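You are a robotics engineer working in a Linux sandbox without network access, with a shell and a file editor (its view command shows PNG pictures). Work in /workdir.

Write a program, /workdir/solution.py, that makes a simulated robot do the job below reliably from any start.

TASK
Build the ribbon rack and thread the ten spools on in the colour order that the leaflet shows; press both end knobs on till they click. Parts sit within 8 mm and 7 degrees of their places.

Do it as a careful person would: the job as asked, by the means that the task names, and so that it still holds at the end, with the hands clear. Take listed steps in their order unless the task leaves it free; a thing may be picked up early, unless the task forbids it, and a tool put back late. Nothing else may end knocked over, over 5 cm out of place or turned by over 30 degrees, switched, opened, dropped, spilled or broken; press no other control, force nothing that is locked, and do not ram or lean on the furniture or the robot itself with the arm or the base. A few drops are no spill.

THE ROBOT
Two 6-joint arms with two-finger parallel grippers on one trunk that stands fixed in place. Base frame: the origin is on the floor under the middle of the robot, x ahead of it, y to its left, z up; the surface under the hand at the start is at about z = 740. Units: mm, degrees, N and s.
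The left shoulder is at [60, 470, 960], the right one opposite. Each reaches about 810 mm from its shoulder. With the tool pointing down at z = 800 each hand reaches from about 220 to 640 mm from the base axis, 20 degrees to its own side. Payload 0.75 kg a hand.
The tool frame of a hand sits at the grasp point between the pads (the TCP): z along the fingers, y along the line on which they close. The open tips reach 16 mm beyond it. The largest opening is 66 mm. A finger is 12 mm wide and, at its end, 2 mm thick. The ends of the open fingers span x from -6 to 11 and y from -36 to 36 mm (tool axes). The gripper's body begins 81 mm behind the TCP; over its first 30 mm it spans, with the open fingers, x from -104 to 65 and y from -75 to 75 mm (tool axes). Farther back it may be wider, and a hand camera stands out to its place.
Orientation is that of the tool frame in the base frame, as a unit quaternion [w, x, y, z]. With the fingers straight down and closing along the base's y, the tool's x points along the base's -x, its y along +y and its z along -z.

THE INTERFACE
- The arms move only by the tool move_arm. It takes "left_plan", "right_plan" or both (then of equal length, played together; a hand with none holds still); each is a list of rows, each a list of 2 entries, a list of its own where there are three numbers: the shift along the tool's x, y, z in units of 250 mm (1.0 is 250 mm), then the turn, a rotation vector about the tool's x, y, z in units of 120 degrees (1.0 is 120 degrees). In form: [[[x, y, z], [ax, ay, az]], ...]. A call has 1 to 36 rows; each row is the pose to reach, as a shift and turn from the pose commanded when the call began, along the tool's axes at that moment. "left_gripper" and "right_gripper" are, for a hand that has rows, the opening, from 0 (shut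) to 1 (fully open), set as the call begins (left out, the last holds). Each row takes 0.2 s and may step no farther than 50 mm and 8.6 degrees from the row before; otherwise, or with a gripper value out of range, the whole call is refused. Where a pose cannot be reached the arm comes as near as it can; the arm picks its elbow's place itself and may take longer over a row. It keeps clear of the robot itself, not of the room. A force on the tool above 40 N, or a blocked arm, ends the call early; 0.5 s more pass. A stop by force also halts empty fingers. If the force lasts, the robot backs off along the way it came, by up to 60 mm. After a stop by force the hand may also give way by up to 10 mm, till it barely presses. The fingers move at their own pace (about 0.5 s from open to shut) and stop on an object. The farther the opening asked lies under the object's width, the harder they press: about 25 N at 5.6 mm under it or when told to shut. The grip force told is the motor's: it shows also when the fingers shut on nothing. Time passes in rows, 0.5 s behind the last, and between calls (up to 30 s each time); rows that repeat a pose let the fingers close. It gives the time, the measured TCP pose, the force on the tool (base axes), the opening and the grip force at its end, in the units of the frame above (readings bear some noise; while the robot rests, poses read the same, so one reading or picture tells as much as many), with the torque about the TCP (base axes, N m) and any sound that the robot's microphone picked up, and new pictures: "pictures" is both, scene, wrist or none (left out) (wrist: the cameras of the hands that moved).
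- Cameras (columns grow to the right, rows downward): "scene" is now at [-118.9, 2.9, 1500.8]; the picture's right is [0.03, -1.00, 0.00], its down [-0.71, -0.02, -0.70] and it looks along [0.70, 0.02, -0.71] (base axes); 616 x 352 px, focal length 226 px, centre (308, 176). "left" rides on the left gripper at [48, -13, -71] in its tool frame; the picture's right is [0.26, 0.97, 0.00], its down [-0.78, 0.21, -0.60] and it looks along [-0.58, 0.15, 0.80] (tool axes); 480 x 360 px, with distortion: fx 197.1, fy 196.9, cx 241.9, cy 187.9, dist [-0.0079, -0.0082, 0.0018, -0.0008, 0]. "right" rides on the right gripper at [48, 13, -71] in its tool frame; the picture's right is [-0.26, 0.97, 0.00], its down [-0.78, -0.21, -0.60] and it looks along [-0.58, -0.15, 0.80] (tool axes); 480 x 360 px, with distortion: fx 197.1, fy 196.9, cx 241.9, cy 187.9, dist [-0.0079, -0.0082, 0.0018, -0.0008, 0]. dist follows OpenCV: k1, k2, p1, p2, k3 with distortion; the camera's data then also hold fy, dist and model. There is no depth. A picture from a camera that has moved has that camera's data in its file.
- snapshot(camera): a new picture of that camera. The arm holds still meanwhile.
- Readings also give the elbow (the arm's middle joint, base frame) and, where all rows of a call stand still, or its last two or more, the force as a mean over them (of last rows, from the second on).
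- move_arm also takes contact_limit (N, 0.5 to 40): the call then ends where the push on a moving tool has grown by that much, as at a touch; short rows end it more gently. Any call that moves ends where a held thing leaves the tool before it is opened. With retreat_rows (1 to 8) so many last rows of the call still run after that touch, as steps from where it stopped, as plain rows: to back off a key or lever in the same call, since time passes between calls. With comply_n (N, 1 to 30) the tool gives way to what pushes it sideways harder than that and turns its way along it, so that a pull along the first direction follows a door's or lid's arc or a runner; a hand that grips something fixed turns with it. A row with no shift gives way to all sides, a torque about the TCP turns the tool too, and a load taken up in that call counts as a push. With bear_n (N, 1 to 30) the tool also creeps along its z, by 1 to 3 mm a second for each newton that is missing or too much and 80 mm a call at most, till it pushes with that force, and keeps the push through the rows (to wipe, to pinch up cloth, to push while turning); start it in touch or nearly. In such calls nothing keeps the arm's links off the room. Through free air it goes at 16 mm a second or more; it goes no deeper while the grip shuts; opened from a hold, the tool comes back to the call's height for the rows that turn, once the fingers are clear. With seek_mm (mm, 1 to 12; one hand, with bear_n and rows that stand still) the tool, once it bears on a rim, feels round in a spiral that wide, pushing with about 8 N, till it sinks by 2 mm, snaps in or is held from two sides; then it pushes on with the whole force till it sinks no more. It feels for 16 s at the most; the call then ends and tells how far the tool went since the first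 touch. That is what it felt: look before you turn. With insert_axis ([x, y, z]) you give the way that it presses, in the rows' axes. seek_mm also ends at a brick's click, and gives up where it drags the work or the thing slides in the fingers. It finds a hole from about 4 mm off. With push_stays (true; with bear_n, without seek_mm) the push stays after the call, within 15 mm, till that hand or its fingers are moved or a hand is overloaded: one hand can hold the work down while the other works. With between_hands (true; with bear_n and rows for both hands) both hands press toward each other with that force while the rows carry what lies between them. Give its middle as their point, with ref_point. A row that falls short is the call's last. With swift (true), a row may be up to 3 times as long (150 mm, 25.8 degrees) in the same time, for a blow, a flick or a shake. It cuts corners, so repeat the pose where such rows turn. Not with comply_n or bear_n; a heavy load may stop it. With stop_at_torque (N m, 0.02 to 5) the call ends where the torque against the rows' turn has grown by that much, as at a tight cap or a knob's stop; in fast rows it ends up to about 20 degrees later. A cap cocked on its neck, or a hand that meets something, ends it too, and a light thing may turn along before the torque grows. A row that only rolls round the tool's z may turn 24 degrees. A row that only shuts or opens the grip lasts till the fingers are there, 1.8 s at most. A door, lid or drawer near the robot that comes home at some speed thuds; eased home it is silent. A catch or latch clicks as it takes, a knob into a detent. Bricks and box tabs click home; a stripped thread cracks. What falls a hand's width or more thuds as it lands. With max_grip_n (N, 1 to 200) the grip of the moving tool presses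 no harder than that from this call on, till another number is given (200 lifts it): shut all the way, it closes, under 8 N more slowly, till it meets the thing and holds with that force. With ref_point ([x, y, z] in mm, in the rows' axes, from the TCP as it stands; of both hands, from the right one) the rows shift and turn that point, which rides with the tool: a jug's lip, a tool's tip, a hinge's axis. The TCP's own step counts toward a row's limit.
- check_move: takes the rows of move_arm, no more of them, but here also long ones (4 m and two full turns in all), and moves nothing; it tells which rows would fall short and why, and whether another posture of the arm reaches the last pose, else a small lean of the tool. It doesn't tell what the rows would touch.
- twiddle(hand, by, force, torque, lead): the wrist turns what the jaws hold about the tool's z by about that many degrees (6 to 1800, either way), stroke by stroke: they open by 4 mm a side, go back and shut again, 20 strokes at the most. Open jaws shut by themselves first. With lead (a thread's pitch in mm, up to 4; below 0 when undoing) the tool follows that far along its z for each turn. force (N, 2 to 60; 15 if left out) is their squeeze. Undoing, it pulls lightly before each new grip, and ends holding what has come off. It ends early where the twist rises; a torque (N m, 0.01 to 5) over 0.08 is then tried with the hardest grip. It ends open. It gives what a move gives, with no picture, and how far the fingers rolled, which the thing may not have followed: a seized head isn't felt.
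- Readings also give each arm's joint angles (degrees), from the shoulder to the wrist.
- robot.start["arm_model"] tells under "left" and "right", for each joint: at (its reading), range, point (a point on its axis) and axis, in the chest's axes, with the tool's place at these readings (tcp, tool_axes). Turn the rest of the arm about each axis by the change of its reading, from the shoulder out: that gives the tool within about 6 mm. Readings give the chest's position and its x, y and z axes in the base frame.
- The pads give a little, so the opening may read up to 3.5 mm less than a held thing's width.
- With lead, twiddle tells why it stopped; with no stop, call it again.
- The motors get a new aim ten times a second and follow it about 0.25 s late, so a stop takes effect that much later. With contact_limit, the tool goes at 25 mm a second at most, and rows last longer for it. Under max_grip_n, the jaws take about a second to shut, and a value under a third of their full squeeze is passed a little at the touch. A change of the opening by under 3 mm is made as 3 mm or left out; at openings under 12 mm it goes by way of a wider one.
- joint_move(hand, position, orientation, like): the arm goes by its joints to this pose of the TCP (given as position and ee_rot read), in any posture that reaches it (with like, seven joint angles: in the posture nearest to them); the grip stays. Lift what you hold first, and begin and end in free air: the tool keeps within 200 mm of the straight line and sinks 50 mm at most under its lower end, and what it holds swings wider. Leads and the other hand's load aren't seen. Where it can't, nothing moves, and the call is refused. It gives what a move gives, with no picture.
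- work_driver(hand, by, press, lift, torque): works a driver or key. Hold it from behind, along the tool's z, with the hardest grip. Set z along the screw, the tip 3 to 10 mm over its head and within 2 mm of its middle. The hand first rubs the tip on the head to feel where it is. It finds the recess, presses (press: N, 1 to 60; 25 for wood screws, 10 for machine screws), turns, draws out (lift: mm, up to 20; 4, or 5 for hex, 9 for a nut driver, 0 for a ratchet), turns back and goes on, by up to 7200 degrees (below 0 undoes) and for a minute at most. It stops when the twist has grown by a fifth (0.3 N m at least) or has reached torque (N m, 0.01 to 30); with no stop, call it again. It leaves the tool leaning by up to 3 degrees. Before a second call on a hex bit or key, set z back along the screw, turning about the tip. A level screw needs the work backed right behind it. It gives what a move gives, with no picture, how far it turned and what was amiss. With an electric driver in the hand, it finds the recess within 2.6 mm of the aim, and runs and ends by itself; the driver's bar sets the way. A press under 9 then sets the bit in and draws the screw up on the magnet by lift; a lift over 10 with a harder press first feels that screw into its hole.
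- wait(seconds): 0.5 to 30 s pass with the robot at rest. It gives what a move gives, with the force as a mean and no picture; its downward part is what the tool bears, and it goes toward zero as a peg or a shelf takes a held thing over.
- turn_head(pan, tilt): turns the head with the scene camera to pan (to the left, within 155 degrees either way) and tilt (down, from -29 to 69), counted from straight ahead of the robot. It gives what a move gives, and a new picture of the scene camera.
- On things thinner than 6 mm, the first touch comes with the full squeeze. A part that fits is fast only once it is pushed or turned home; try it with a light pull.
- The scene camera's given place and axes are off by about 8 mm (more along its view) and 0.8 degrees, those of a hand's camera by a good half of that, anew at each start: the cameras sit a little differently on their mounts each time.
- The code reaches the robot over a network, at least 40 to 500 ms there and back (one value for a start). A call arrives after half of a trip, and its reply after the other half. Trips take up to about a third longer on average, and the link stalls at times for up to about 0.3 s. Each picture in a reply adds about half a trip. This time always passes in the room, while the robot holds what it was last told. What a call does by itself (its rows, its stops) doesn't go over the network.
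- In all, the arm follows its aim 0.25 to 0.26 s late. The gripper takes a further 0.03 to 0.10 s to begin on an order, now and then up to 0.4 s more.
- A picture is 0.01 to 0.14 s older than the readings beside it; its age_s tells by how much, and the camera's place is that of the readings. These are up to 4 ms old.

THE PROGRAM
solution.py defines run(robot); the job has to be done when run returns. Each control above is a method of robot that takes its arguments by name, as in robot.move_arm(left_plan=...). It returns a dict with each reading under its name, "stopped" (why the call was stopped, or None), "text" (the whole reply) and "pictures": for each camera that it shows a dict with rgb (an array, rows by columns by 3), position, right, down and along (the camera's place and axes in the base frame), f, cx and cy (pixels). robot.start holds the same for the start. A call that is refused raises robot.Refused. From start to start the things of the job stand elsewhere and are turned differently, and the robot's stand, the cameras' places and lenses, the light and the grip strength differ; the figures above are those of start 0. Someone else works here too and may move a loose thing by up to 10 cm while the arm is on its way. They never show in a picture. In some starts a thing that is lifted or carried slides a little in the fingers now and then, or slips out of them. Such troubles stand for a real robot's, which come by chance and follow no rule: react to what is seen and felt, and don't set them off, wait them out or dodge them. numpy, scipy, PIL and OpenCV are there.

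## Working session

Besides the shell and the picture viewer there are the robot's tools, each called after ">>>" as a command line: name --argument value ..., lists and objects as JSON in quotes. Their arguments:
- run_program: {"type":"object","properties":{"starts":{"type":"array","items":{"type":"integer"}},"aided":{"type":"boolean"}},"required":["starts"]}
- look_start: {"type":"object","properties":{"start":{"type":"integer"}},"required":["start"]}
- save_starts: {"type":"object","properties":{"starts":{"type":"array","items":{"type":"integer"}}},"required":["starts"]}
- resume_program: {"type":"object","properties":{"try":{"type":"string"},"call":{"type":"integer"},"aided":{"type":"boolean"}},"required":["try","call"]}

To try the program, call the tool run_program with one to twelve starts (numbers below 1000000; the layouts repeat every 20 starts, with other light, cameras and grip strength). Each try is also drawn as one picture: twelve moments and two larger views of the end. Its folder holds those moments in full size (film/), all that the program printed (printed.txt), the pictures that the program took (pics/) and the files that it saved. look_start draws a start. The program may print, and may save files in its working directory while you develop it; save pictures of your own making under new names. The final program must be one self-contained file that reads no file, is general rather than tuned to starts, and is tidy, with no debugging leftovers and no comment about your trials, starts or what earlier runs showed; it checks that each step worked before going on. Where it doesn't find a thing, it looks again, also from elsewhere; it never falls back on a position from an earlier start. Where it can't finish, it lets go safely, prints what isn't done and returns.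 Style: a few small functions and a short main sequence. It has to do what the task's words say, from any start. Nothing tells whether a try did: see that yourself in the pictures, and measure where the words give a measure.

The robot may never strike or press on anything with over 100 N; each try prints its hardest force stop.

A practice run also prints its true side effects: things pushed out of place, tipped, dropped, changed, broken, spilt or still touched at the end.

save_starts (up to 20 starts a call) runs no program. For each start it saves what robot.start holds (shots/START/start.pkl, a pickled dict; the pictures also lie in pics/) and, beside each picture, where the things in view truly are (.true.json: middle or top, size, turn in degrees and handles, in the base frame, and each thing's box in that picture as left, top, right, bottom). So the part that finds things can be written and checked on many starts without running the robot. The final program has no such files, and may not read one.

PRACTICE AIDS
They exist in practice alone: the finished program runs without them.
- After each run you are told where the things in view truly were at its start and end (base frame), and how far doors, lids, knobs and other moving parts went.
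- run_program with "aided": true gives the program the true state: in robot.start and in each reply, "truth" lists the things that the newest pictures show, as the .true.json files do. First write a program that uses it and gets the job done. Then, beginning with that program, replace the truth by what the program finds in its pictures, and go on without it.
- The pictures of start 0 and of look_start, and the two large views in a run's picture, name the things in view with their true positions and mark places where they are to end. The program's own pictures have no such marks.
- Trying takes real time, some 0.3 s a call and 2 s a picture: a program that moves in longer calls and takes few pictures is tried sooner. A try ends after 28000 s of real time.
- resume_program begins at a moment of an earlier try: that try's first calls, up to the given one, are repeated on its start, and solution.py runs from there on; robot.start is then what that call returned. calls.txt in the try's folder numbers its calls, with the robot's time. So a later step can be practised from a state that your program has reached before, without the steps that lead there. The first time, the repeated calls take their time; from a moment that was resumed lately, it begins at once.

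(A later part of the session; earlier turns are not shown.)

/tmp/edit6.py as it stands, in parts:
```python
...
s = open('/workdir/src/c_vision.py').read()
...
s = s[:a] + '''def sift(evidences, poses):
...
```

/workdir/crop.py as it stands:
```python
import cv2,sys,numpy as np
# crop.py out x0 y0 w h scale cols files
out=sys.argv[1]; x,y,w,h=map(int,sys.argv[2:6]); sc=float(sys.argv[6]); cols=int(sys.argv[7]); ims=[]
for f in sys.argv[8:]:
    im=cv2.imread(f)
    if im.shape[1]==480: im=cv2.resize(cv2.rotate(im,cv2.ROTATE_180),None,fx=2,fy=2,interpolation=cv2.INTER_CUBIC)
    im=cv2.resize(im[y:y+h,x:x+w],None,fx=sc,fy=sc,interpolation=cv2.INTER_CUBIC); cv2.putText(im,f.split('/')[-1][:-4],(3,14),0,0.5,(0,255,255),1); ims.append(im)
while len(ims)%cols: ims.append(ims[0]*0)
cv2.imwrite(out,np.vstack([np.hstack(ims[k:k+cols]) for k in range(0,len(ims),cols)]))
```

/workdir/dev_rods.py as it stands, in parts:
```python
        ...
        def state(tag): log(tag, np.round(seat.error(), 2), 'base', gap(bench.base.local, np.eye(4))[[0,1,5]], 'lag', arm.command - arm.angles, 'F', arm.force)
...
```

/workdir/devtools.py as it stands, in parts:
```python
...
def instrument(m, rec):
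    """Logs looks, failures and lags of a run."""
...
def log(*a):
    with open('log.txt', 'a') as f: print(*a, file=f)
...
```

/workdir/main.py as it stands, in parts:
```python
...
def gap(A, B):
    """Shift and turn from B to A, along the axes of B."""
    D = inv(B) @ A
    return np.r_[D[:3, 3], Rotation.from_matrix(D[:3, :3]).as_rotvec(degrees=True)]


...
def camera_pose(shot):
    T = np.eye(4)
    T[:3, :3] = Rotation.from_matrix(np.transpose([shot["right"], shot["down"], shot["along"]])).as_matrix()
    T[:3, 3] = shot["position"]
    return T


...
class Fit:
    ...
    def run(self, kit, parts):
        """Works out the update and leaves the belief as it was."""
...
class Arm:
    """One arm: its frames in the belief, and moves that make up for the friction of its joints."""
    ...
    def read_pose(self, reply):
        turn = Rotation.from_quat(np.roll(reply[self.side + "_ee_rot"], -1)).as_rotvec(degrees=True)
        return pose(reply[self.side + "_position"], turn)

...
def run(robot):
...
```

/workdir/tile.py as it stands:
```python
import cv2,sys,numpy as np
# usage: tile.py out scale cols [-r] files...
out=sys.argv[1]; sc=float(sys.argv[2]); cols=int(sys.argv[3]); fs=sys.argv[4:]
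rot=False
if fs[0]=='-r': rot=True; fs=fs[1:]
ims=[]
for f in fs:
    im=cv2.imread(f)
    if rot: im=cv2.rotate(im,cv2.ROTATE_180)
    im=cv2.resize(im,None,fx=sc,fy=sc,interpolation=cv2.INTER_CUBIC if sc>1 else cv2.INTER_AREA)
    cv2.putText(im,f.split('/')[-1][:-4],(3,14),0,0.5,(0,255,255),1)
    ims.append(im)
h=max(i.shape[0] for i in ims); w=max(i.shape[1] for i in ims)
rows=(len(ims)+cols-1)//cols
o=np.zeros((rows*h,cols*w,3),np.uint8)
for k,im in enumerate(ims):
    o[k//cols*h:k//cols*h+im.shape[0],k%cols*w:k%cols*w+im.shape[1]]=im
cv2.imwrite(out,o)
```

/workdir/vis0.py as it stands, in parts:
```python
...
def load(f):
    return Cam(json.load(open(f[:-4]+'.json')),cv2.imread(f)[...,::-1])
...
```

```bash
cd /workdir && cat > picplay.py <<'EOF'
"""picplay.py RUN [module] [last picture]: runs the program against a kinematic robot that returns the run's pictures in order."""
from devtools import *
import json, types, shutil, importlib
from scipy.spatial.transform import Rotation
class Done(BaseException): pass
class Robot:
    class Refused(Exception): pass
    def __init__(s, m, run, last=9999):
        s.m = m; s.folder = glob.glob('/workdir/runs/' + run + '*')[0]; n = s.folder.split('start')[-1]
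        s.start = pickle.load(open(f'/workdir/shots/{n}/start.pkl', 'rb')); s.state = dict(s.start, pictures={}, stopped=None, text=''); s.width = 0
        s.files = [f for f in sorted(glob.glob(s.folder + '/pics/*.png')) if not os.path.basename(f).startswith('000') and int(os.path.basename(f)[:3]) <= last]
        s.mount = {k: np.linalg.inv(s.pose(k)) @ m.camera_pose(s.start['pictures'][k]) for k in m.SIDES}
        s.command = {k: s.pose(k) for k in m.SIDES}; s.number = 0; s.bench = None; s.hook = None
    def pose(s, side): return s.m.Arm.read_pose(types.SimpleNamespace(side=side), s.state)
    def set(s, side, T): s.state[side + '_position'] = T[:3, 3]; s.state[side + '_ee_rot'] = np.roll(Rotation.from_matrix(T[:3, :3]).as_quat(), 1)
    def shot(s, side):
        if not s.files: raise Done
        f = s.files.pop(0); s.number = int(os.path.basename(f)[:3])
        if side not in f: log('DIVERGED at', f, side); raise Done
        d = json.load(open(f[:-4] + '.json')); d['rgb'] = cv2.imread(f)[..., ::-1].copy()
        if side in s.m.SIDES:
            T = s.m.camera_pose(d) @ np.linalg.inv(s.mount[side]); off = s.m.gap(T, s.pose(side)); s.set(side, T)
            log(f'PIC {s.number} {side} off {np.linalg.norm(off[:3]):.0f} mm {np.linalg.norm(off[3:]):.0f} deg')
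        return d
    def turn_head(s, **kw): return dict(s.state, pictures={'scene': s.shot('scene')})
    def move_arm(s, **kw):
        for side in s.m.SIDES:
            if side + '_plan' in kw:
                row = kw[side + '_plan'][-1]; s.command[side] = s.command[side] @ s.m.pose(np.array(row[0]) * 250, np.array(row[1]) * 120); s.set(side, s.command[side])
            if side + '_gripper' in kw: s.state[side + '_opening'] = kw[side + '_gripper'] * 66 or s.width
        pics = {side: s.shot(side) for side in s.m.SIDES if 'pictures' in kw and side + '_plan' in kw}
        return dict(s.state, pictures=pics)
    def joint_move(s, hand, position, orientation):
        s.state[hand + '_position'], s.state[hand + '_ee_rot'] = position, orientation; s.command[hand] = s.pose(hand); return dict(s.state)
class Counter:
    def __init__(s, robot): s.robot, s.start, s.Refused, s.reply = robot, robot.start, robot.Refused, {'time': 0}
    calls = property(lambda s: s.robot.number)
    def __getattr__(s, name): return getattr(s.robot, name)
def prepare(run, module='main_050', last=9999, out=None):
    m = importlib.import_module(module); robot = Robot(m, run, last); rec = Counter(robot)
    out = out or '/workdir/view/pp' + robot.folder.split('start')[-1]
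    shutil.rmtree(out, ignore_errors=True); os.makedirs(out); os.chdir(out)
    m.friction = lambda a, d: 0 * a
    shut_on = m.shut_on
    def shut(bench, arm, part, hold, width, *a):
        robot.width = width - 1
        try: shut_on(bench, arm, part, hold, width, *a)
        finally: robot.width = 0
    m.shut_on = shut; m.borne = lambda *a: True; m.Arm.press = lambda *a: True
    m.squeeze = lambda bench, rod: setattr(bench.right, 'clicked', True)
    follow = m.Arm.follow
    m.Arm.follow = lambda self, path, free=True, **k: follow(self, path, False, **k)
    instrument(m, rec)
    return m, rec
if __name__ == '__main__':
    m, rec = prepare(sys.argv[1], *sys.argv[2:3], *map(int, sys.argv[3:4]))
    try: m.run(rec)
    except Done: pass
EOF
timeout 550 python picplay.py 051_start5016 main_050 47; grep -v "^   \[" view/pp5016/log.txt | cut -c1-220
```

```text
## checkpoint step000 call 0
##### survey time 0
[7] head camera 3.2s kit:1272/0.82/0.61 blue:16/0.69/0.25!
PIC 8 right off 4 mm 1 deg
[8] right camera 3.2s kit:756/0.71/0.70
PIC 10 right off 6 mm 1 deg
[10] right camera 2.7s kit:519/0.88/0.70
PIC 12 right off 3 mm 0 deg
[12] right camera 0.5s kit:776/0.82/0.78
PIC 16 left off 2 mm 0 deg
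[16] left camera 3.3s kit:632/0.89/0.77
PIC 18 left off 2 mm 1 deg
[18] left camera 0.2s kit:457/0.48/0.52 far:36/0.25/0.29! near:34/0.26/0.43!
PIC 20 left off 18 mm 63 deg
[20] left camera 1.0s kit:729/0.46/0.48 base:420/0.26/0.30! blue:34/0.18/0.21! purple:25/0.48/0.21! grey:44/0.30/0.52! black:43/0.28/0.32! orange:44/0.20/0.18! green:21/0.24/0.18!
PIC 21 left off 3 mm 1 deg
[21] left camera 0.3s kit:437/0.58/0.48
== find upright
  [21-21] locate (array([ 11.39, 102.86,  -8.03,   1.2 ,  -1.55,  -3.35]), np.float64(0.77))
PIC 23 left off 2 mm 0 deg
[23] left camera 0.8s kit:189/0.41/0.72 upright:136/0.96/0.79
  [21-23] find [  5.48 105.23  -3.9    0.48  -0.72   0.13]
== find tie bar
  [23-23] locate (array([100.66, 206.21,   9.88,   0.42,  -1.19,  24.3 ]), np.float64(0.68))
PIC 25 left off 171 mm 60 deg
[25] left camera 0.6s kit:148/0.47/0.81 upright:34/0.29/0.58! tie:79/1.00/0.85
PIC 27 left off 206 mm 43 deg
[27] left camera 0.2s kit:73/0.51/0.77 tie:47/0.85/0.80
PIC 28 left off 92 mm 29 deg
[28] left camera 1.2s kit:438/0.39/0.63? base:139/0.23/0.40! upright:179/0.13/0.63! tie:63/0.33/0.25! pink:36/0.19/0.13! yellow:20/0.65/0.20!
  [28-28] locate (array([  99.19,  205.76,   12.84,    2.18,    1.03, -155.85]), np.float64(0.69))
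PIC 30 left off 184 mm 23 deg
[30] left camera 0.3s kit:149/0.67/0.87 tie:121/0.88/0.84
  [23-30] find [  96.88  205.2    13.86    0.79    1.21 -155.91]
## checkpoint step030 call 30
##### fit_upright time 0
== pick upright
  choose 0.1s left tool z [ 0.    0.01 -1.  ] x [-1.    0.01 -0.  ] at [-0.  0. 74.]
PIC 32 left off 6 mm 1 deg
[32] left camera 0.2s kit:190/0.34/0.64? upright:85/0.42/0.89 tie:46/0.26/0.82!
  [32-32] confirm ('upright', True, array([  5.27, 103.97,  -4.9 ,   0.44,  -0.22,   0.18]))
PIC 33 left off 6 mm 1 deg
[33] left camera 0.2s kit:125/0.38/0.59? upright:75/0.35/0.92?
  [32-33] shut_on ('left', 'upright', np.int64(41), array([ 0.  ,  0.01, -1.  ]))
PIC 38 left off 4 mm 2 deg
[38] left camera 0.2s kit:0/0.00/-1.00? upright:56/0.88/0.94
    held [ 0.6 -0.9 71.7] [-0.17 57.3  -0.46] base [-2.1  8.5  0.3] upr [-0.9  0.3]
PIC 41 left off 5 mm 179 deg
[41] left camera 0.6s kit:193/0.63/0.82 base:44/0.00/0.56! upright:53/0.98/0.91
    held [ 0.8 -0.5 71.4] [-0.23 57.3  -0.52] base [-2.   8.6  0.4] upr [-0.5 -0.3]
== witness
PIC 42 right off 5 mm 0 deg
[42] right camera 3.5s kit:197/0.72/0.82 upright:161/0.91/0.74
    held [ 0.6 -2.2 71.3] [-0.34 57.3   0.52] base [-1.8  7.7  0.4] upr [-2.2 -0.5]
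PIC 46 left off 13 mm 1 deg
  advance to 13: at -0.0 [-4.6  0.5] tilt [0.  0.7 0.2] F [-0.1  0.4  0.1] 
[46] left camera 0.5s kit:144/0.67/0.82 base:36/0.00/0.57! upright:52/0.98/0.91
    held [ 1.4 -1.9 71.1] [-0.29 57.3   0.29] base [-1.8  7.6  0.4] upr [-1.9 -0.4]
PIC 47 left off 3 mm 1 deg
  advance to 8: at 4.9 [0.6 0.3] tilt [-0.1 -0.8  0.6] F [-0.1  0.4  0.1] 
[47] left camera 0.4s kit:156/0.62/0.81 base:40/0.00/0.56! upright:53/0.94/0.91
    held [ 1.2 -1.7 71. ] [-0.29 57.3   0.17] base [-1.8  7.6  0.4] upr [-1.7 -0.4]
  advance to 2: at 2.2 [0. 0.] tilt [-0. -0. -0.] F [-0.1  0.4  0.1] 
  advance to -1: at -0.7 [0. 0.] tilt [ 0. -0. -0.] F [-0.1  0.4  0.1] 
  advance to -4: at -3.5 [0.  0.1] tilt [ 0. -0. -0.] F [-0.1  0.4  0.1] 
  advance to -6: at -6.3 [0.  0.1] tilt [ 0. -0. -0.] F [-0.1  0.4  0.1] 
  advance to -9: at -9.2 [0.  0.1] tilt [ 0. -0. -0.] F [-0.1  0.4  0.1] 
  advance to -12: at -12.0 [0.1 0.1] tilt [ 0. -0. -0.] F [-0.1  0.4  0.1] 
```

```bash
cd /workdir && python tile.py view/a.png 0.62 3 view/pp5016/ov/0{16,18,20,21,23,25,27,28,30}.jpg
```

```text
(no output)
```

View /workdir/view/a.png

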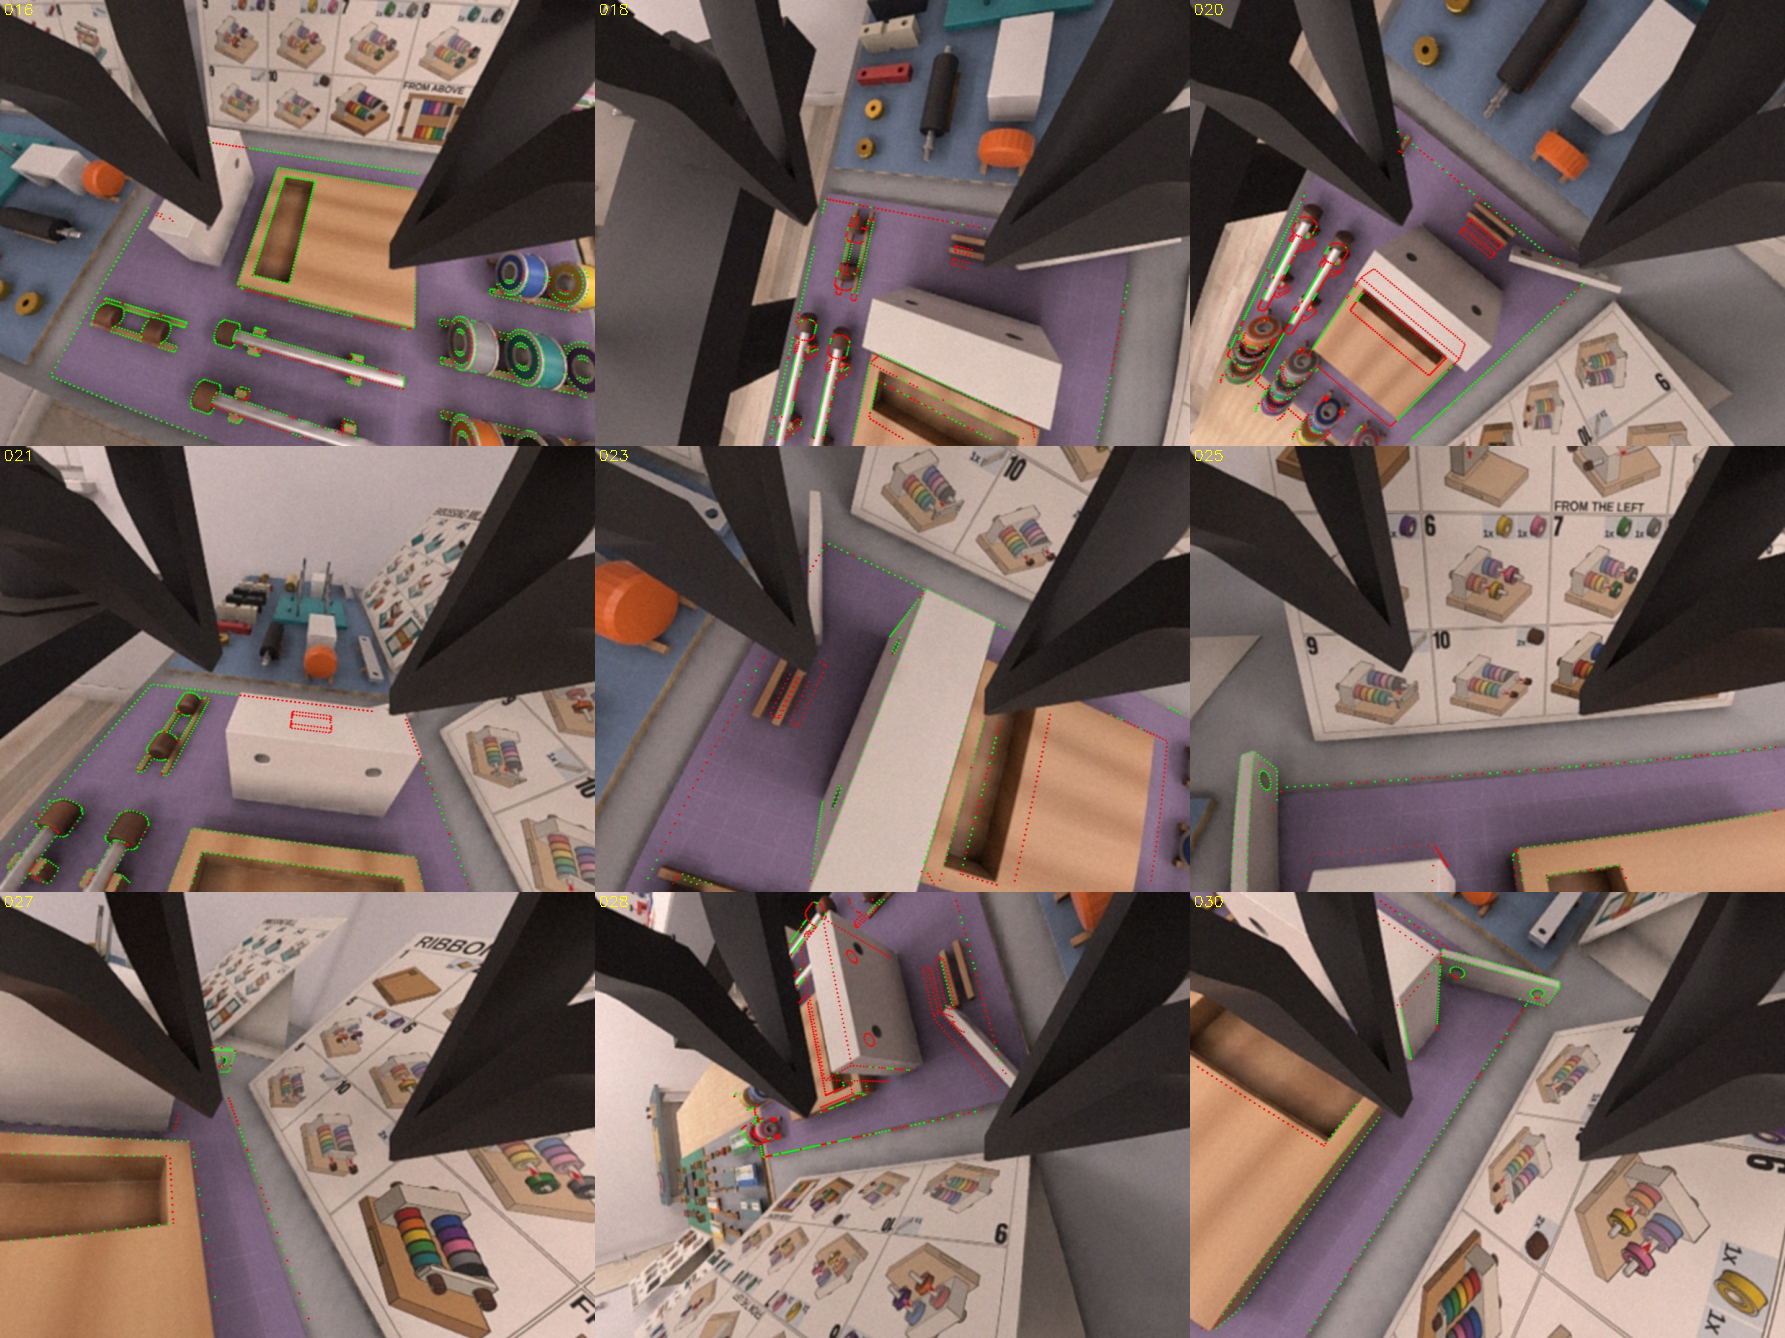

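```bash
cd /workdir/runs/051_start5010/pics && ls *.png | tail -135 | tr '\n' ' '; cd /workdir; (timeout 3000 python picplay.py 051_start5010 main_050 > view/pp5010.txt 2>&1 &) ; (timeout 3000 python picplay.py 051_start5014 main_050 > view/pp5014.txt 2>&1 &)
```

```text
446_left.png 458_left.png 459_left.png 471_left.png 472_left.png 474_left.png 478_left.png 480_left.png 481_left.png 482_left.png 489_left.png 495_left.png 498_left.png 501_left.png 502_left.png 503_left.png 507_left.png 508_left.png 509_right.png 511_right.png 516_left.png 518_right.png 520_right.png 521_left.png 522_left.png 531_right.png 532_right.png 542_right.png 552_right.png 555_left.png 557_left.png 561_right.png 562_left.png 563_left.png 571_right.png 572_right.png 578_right.png 588_right.png 592_left.png 594_left.png 597_right.png 598_left.png 599_left.png 606_right.png 607_right.png 613_right.png 623_right.png 626_left.png 628_left.png 636_left.png 637_left.png 638_left.png 640_left.png 641_left.png 642_left.png 643_left.png 645_right.png 646_left.png 647_left.png 652_right.png 653_right.png 659_right.png 669_right.png 672_left.png 674_left.png 677_right.png 678_left.png 679_left.png 687_right.png 688_right.png 696_right.png 706_right.png 709_left.png 711_left.png 714_right.png 715_left.png 716_left.png 721_right.png 722_right.png 728_right.png 739_right.png 742_left.png 744_left.png 753_right.png 756_left.png 757_left.png 758_left.png 760_left.png 761_left.png 762_left.png 764_left.png 766_right.png 767_right.png 771_right.png 772_right.png 773_left.png 774_left.png 780_right.png 781_right.png 787_right.png 795_right.png 798_left.png 799_left.png 800_left.png 802_left.png 807_left.png 808_left.png 810_left.png 815_left.png 816_left.png 817_right.png 818_right.png 823_left.png 825_right.png 827_right.png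 828_left.png 829_left.png 834_right.png 835_right.png 841_right.png 849_right.png 852_left.png 853_left.png 854_left.png 856_left.png 858_left.png 859_left.png 860_left.png 861_left.png 862_left.png 863_left.png 864_left.png 865_left.png 866_left.png 867_left.png 
```

```bash
cd /workdir/runs/051_start5010/pics && python ../../../tile.py /workdir/view/a.png 0.9 4 508_left.png 509_right.png 511_right.png 516_left.png 518_right.png 520_right.png 522_left.png 531_right.png 532_right.png 542_right.png 552_right.png 557_left.png 571_right.png 572_right.png 578_right.png 588_right.png 594_left.png 607_right.png 613_right.png 623_right.png
```

```text
(no output)
```

View /workdir/view/a.png

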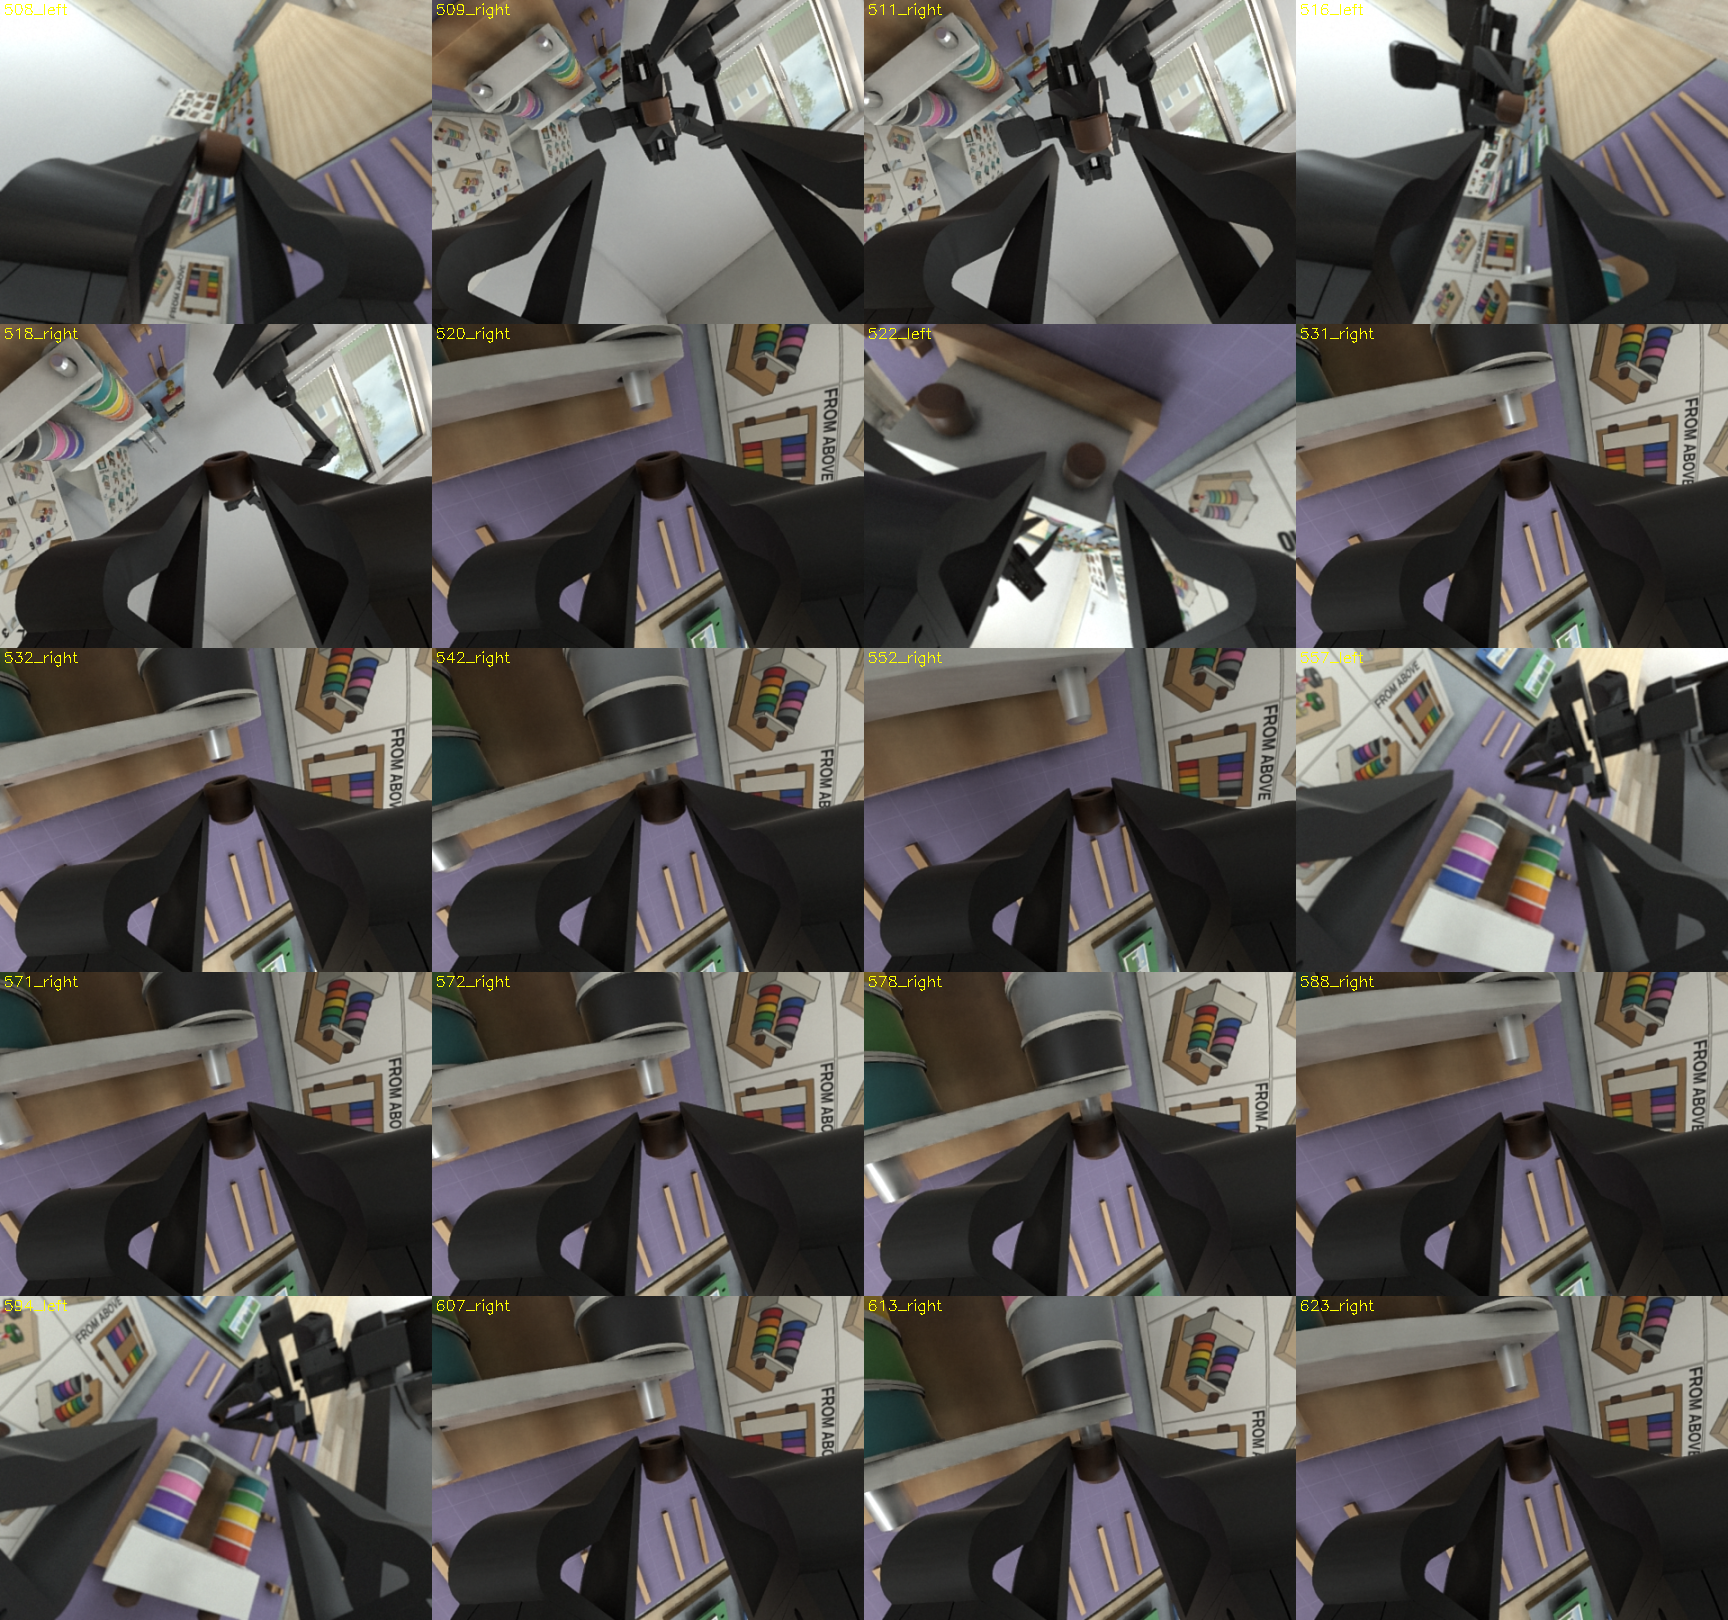

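```bash
cd /workdir/runs/051_start5010/pics && python ../../../crop.py /workdir/view/a.png 330 300 260 230 1.7 4 532_right.png 542_right.png 552_right.png 572_right.png 578_right.png 613_right.png 659_right.png 696_right.png 728_right.png 766_right.png 781_right.png 787_right.png 795_right.png 835_right.png 841_right.png 849_right.png; tail -3 /workdir/view/pp5010/log.txt /workdir/view/pp5014/log.txt; grep -c . /workdir/view/pp5010/log.txt; ls /workdir/runs/051_start5014/pics/*.png | tail -150 | xargs -n1 basename | sed 's/.png//' | tr '\n' ' '
```

```text
7
424_right 425_right 430_right 441_right 442_right 443_right 449_right 450_right 451_right 452_right 457_right 468_right 470_left 472_right 473_right 477_right 478_right 480_right 481_right 486_right 496_right 498_left 510_left 511_left 512_left 513_left 517_left 518_left 519_right 520_right 528_left 531_right 533_right 534_right 535_right 543_right 550_left 553_right 556_right 559_left 581_left 583_left 584_left 588_left 589_left 590_right 591_right 596_left 599_right 601_right 602_left 603_left 608_right 609_right 615_right 624_right 627_left 628_right 634_left 648_left 649_left 651_left 655_left 656_left 657_right 658_right 663_left 665_right 667_right 668_left 669_left 675_right 676_right 682_right 692_right 695_left 697_left 700_right 701_left 702_left 710_right 711_right 718_right 728_right 731_left 732_left 735_right 736_left 737_left 742_right 743_right 749_right 759_right 762_left 763_left 771_left 772_left 773_left 783_left 785_right 786_left 787_left 795_right 796_right 808_right 817_right 820_left 822_left 825_right 826_left 827_left 833_right 834_right 847_right 856_right 859_left 860_left 864_right 865_left 866_left 872_right 873_right 885_right 895_right 898_left 899_left 908_right 912_left 913_left 914_left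 915_left 916_left 917_left 919_left 921_right 922_right 929_right 930_right 931_left 932_left 942_right 943_right 949_right 957_right 960_left 961_right 966_left 967_left 968_left 969_left tail: option used in invalid context -- 3
```

View /workdir/view/a.png

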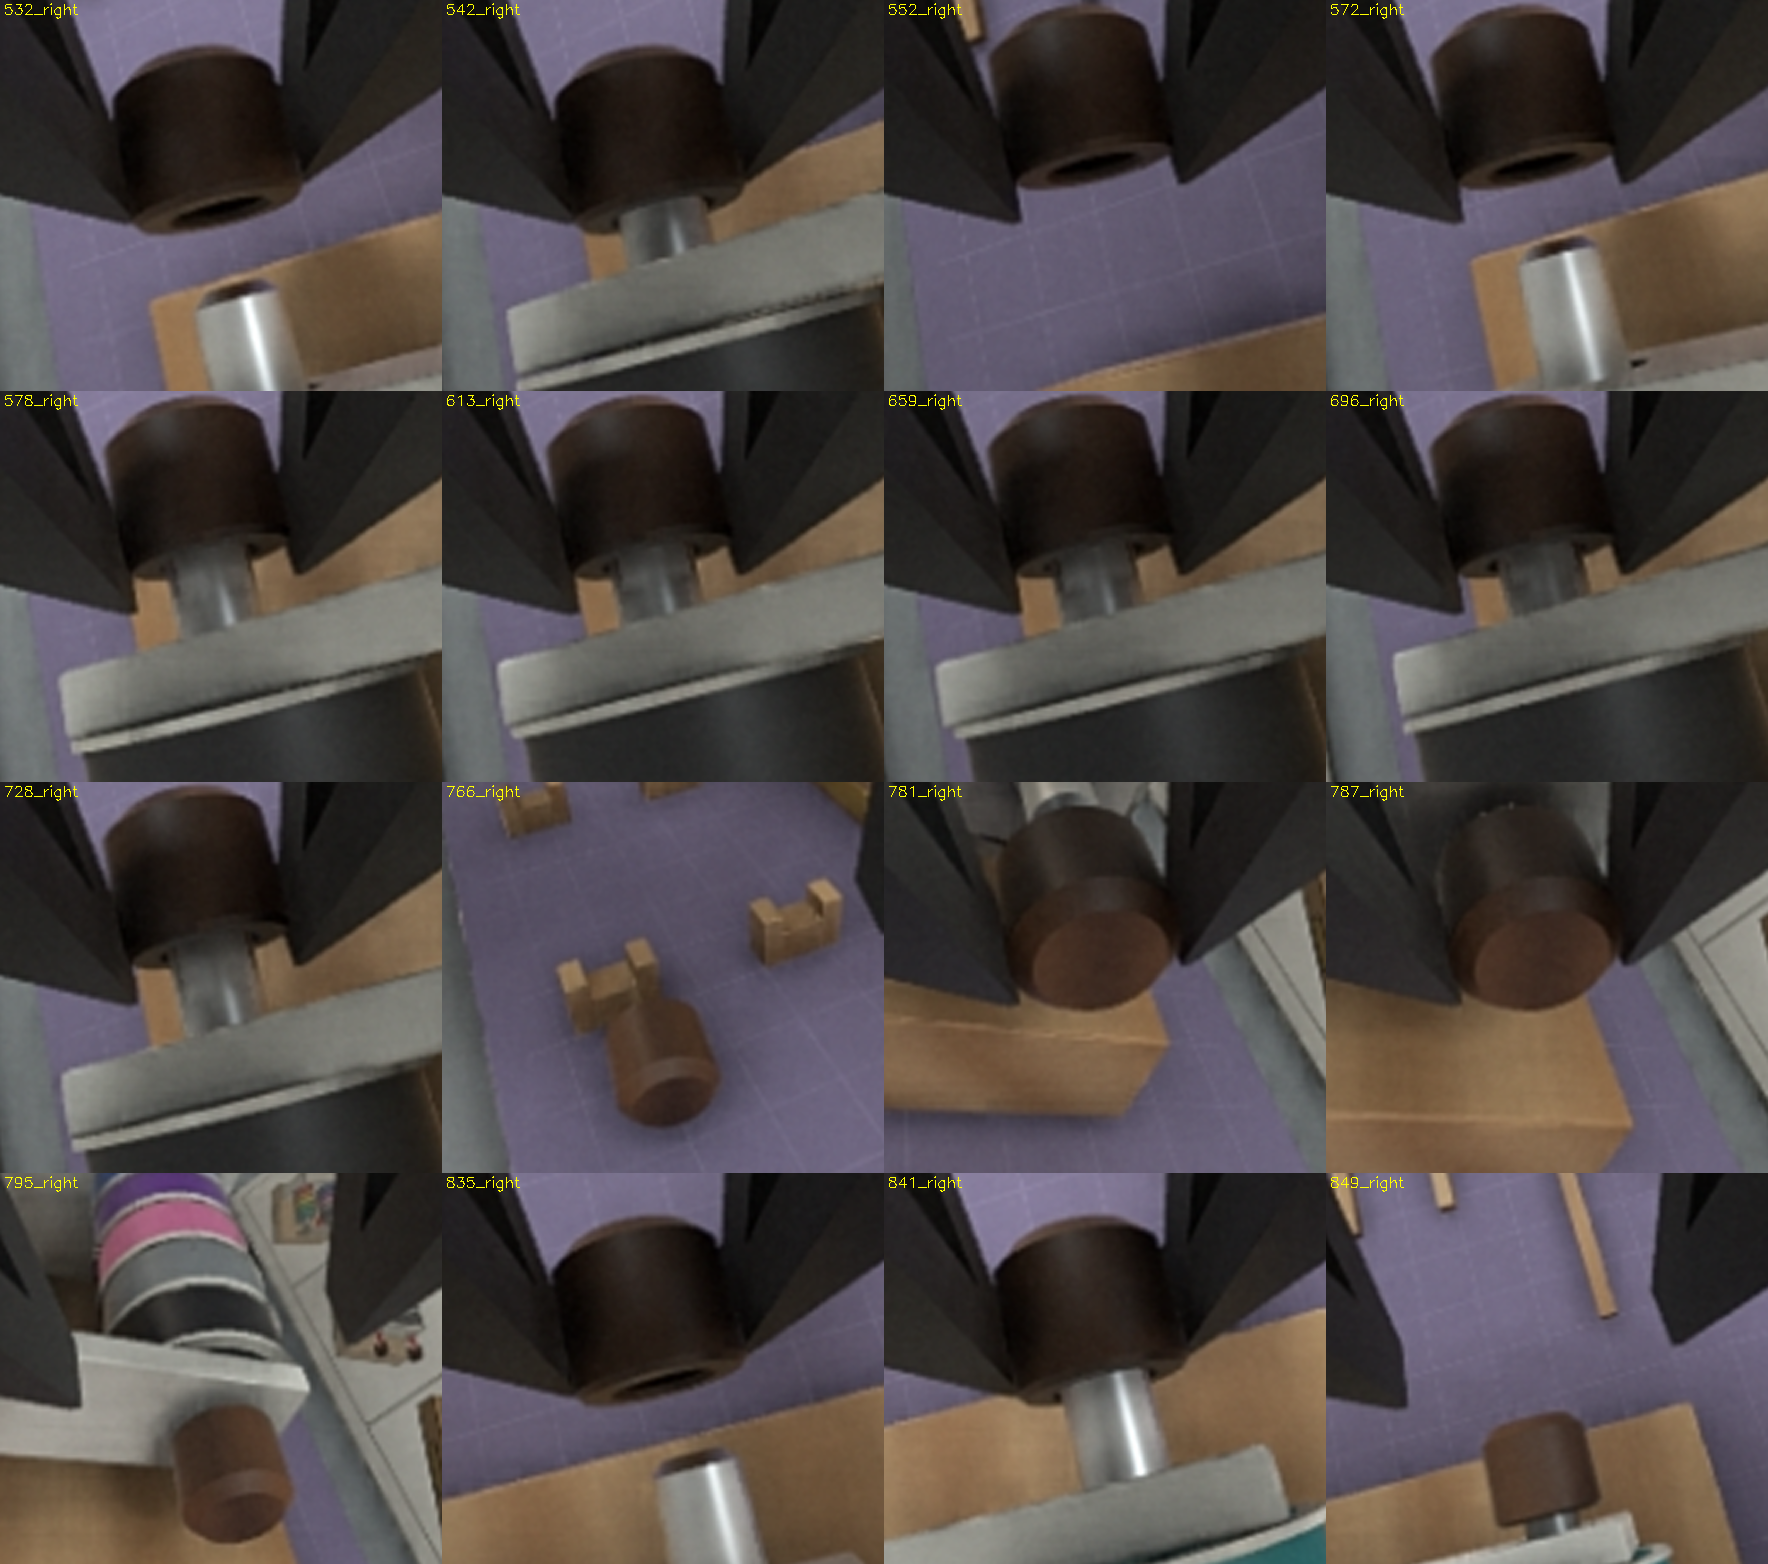

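```bash
cd /workdir/runs/051_start5014/pics && python ../../../crop.py /workdir/view/a.png 320 290 280 260 1.25 5 609_right.png 615_right.png 624_right.png 667_right.png 676_right.png 682_right.png 692_right.png 711_right.png 718_right.png 728_right.png 743_right.png 749_right.png 759_right.png 796_right.png 808_right.png 817_right.png 847_right.png 885_right.png 895_right.png 930_right.png 943_right.png 949_right.png 957_right.png; tail -n 3 /workdir/view/pp5010/log.txt; tail -n 3 /workdir/view/pp5014/log.txt;  cat /workdir/view/pp5010.txt /workdir/view/pp5014.txt
```

```text
[8] right camera 13.4s kit:803/0.87/0.75 blue:29/0.28/0.15!
PIC 10 right off 4 mm 0 deg
   [10] r n12 miss [-0.7 -2.3 -3. ] q [ 50.  23.  79.  -8.  61. 117.] F [-0.7 -0.4 -0.4] open 66.0
PIC 9 right off 2 mm 0 deg
   [9] r n14 miss [ 0.3 -1.2 -1.8] q [36. 36. 53.  0. 91. 19.] F [0.2 0.3 0.6] open 66.0
[9] right camera 12.5s kit:632/0.84/0.77
```

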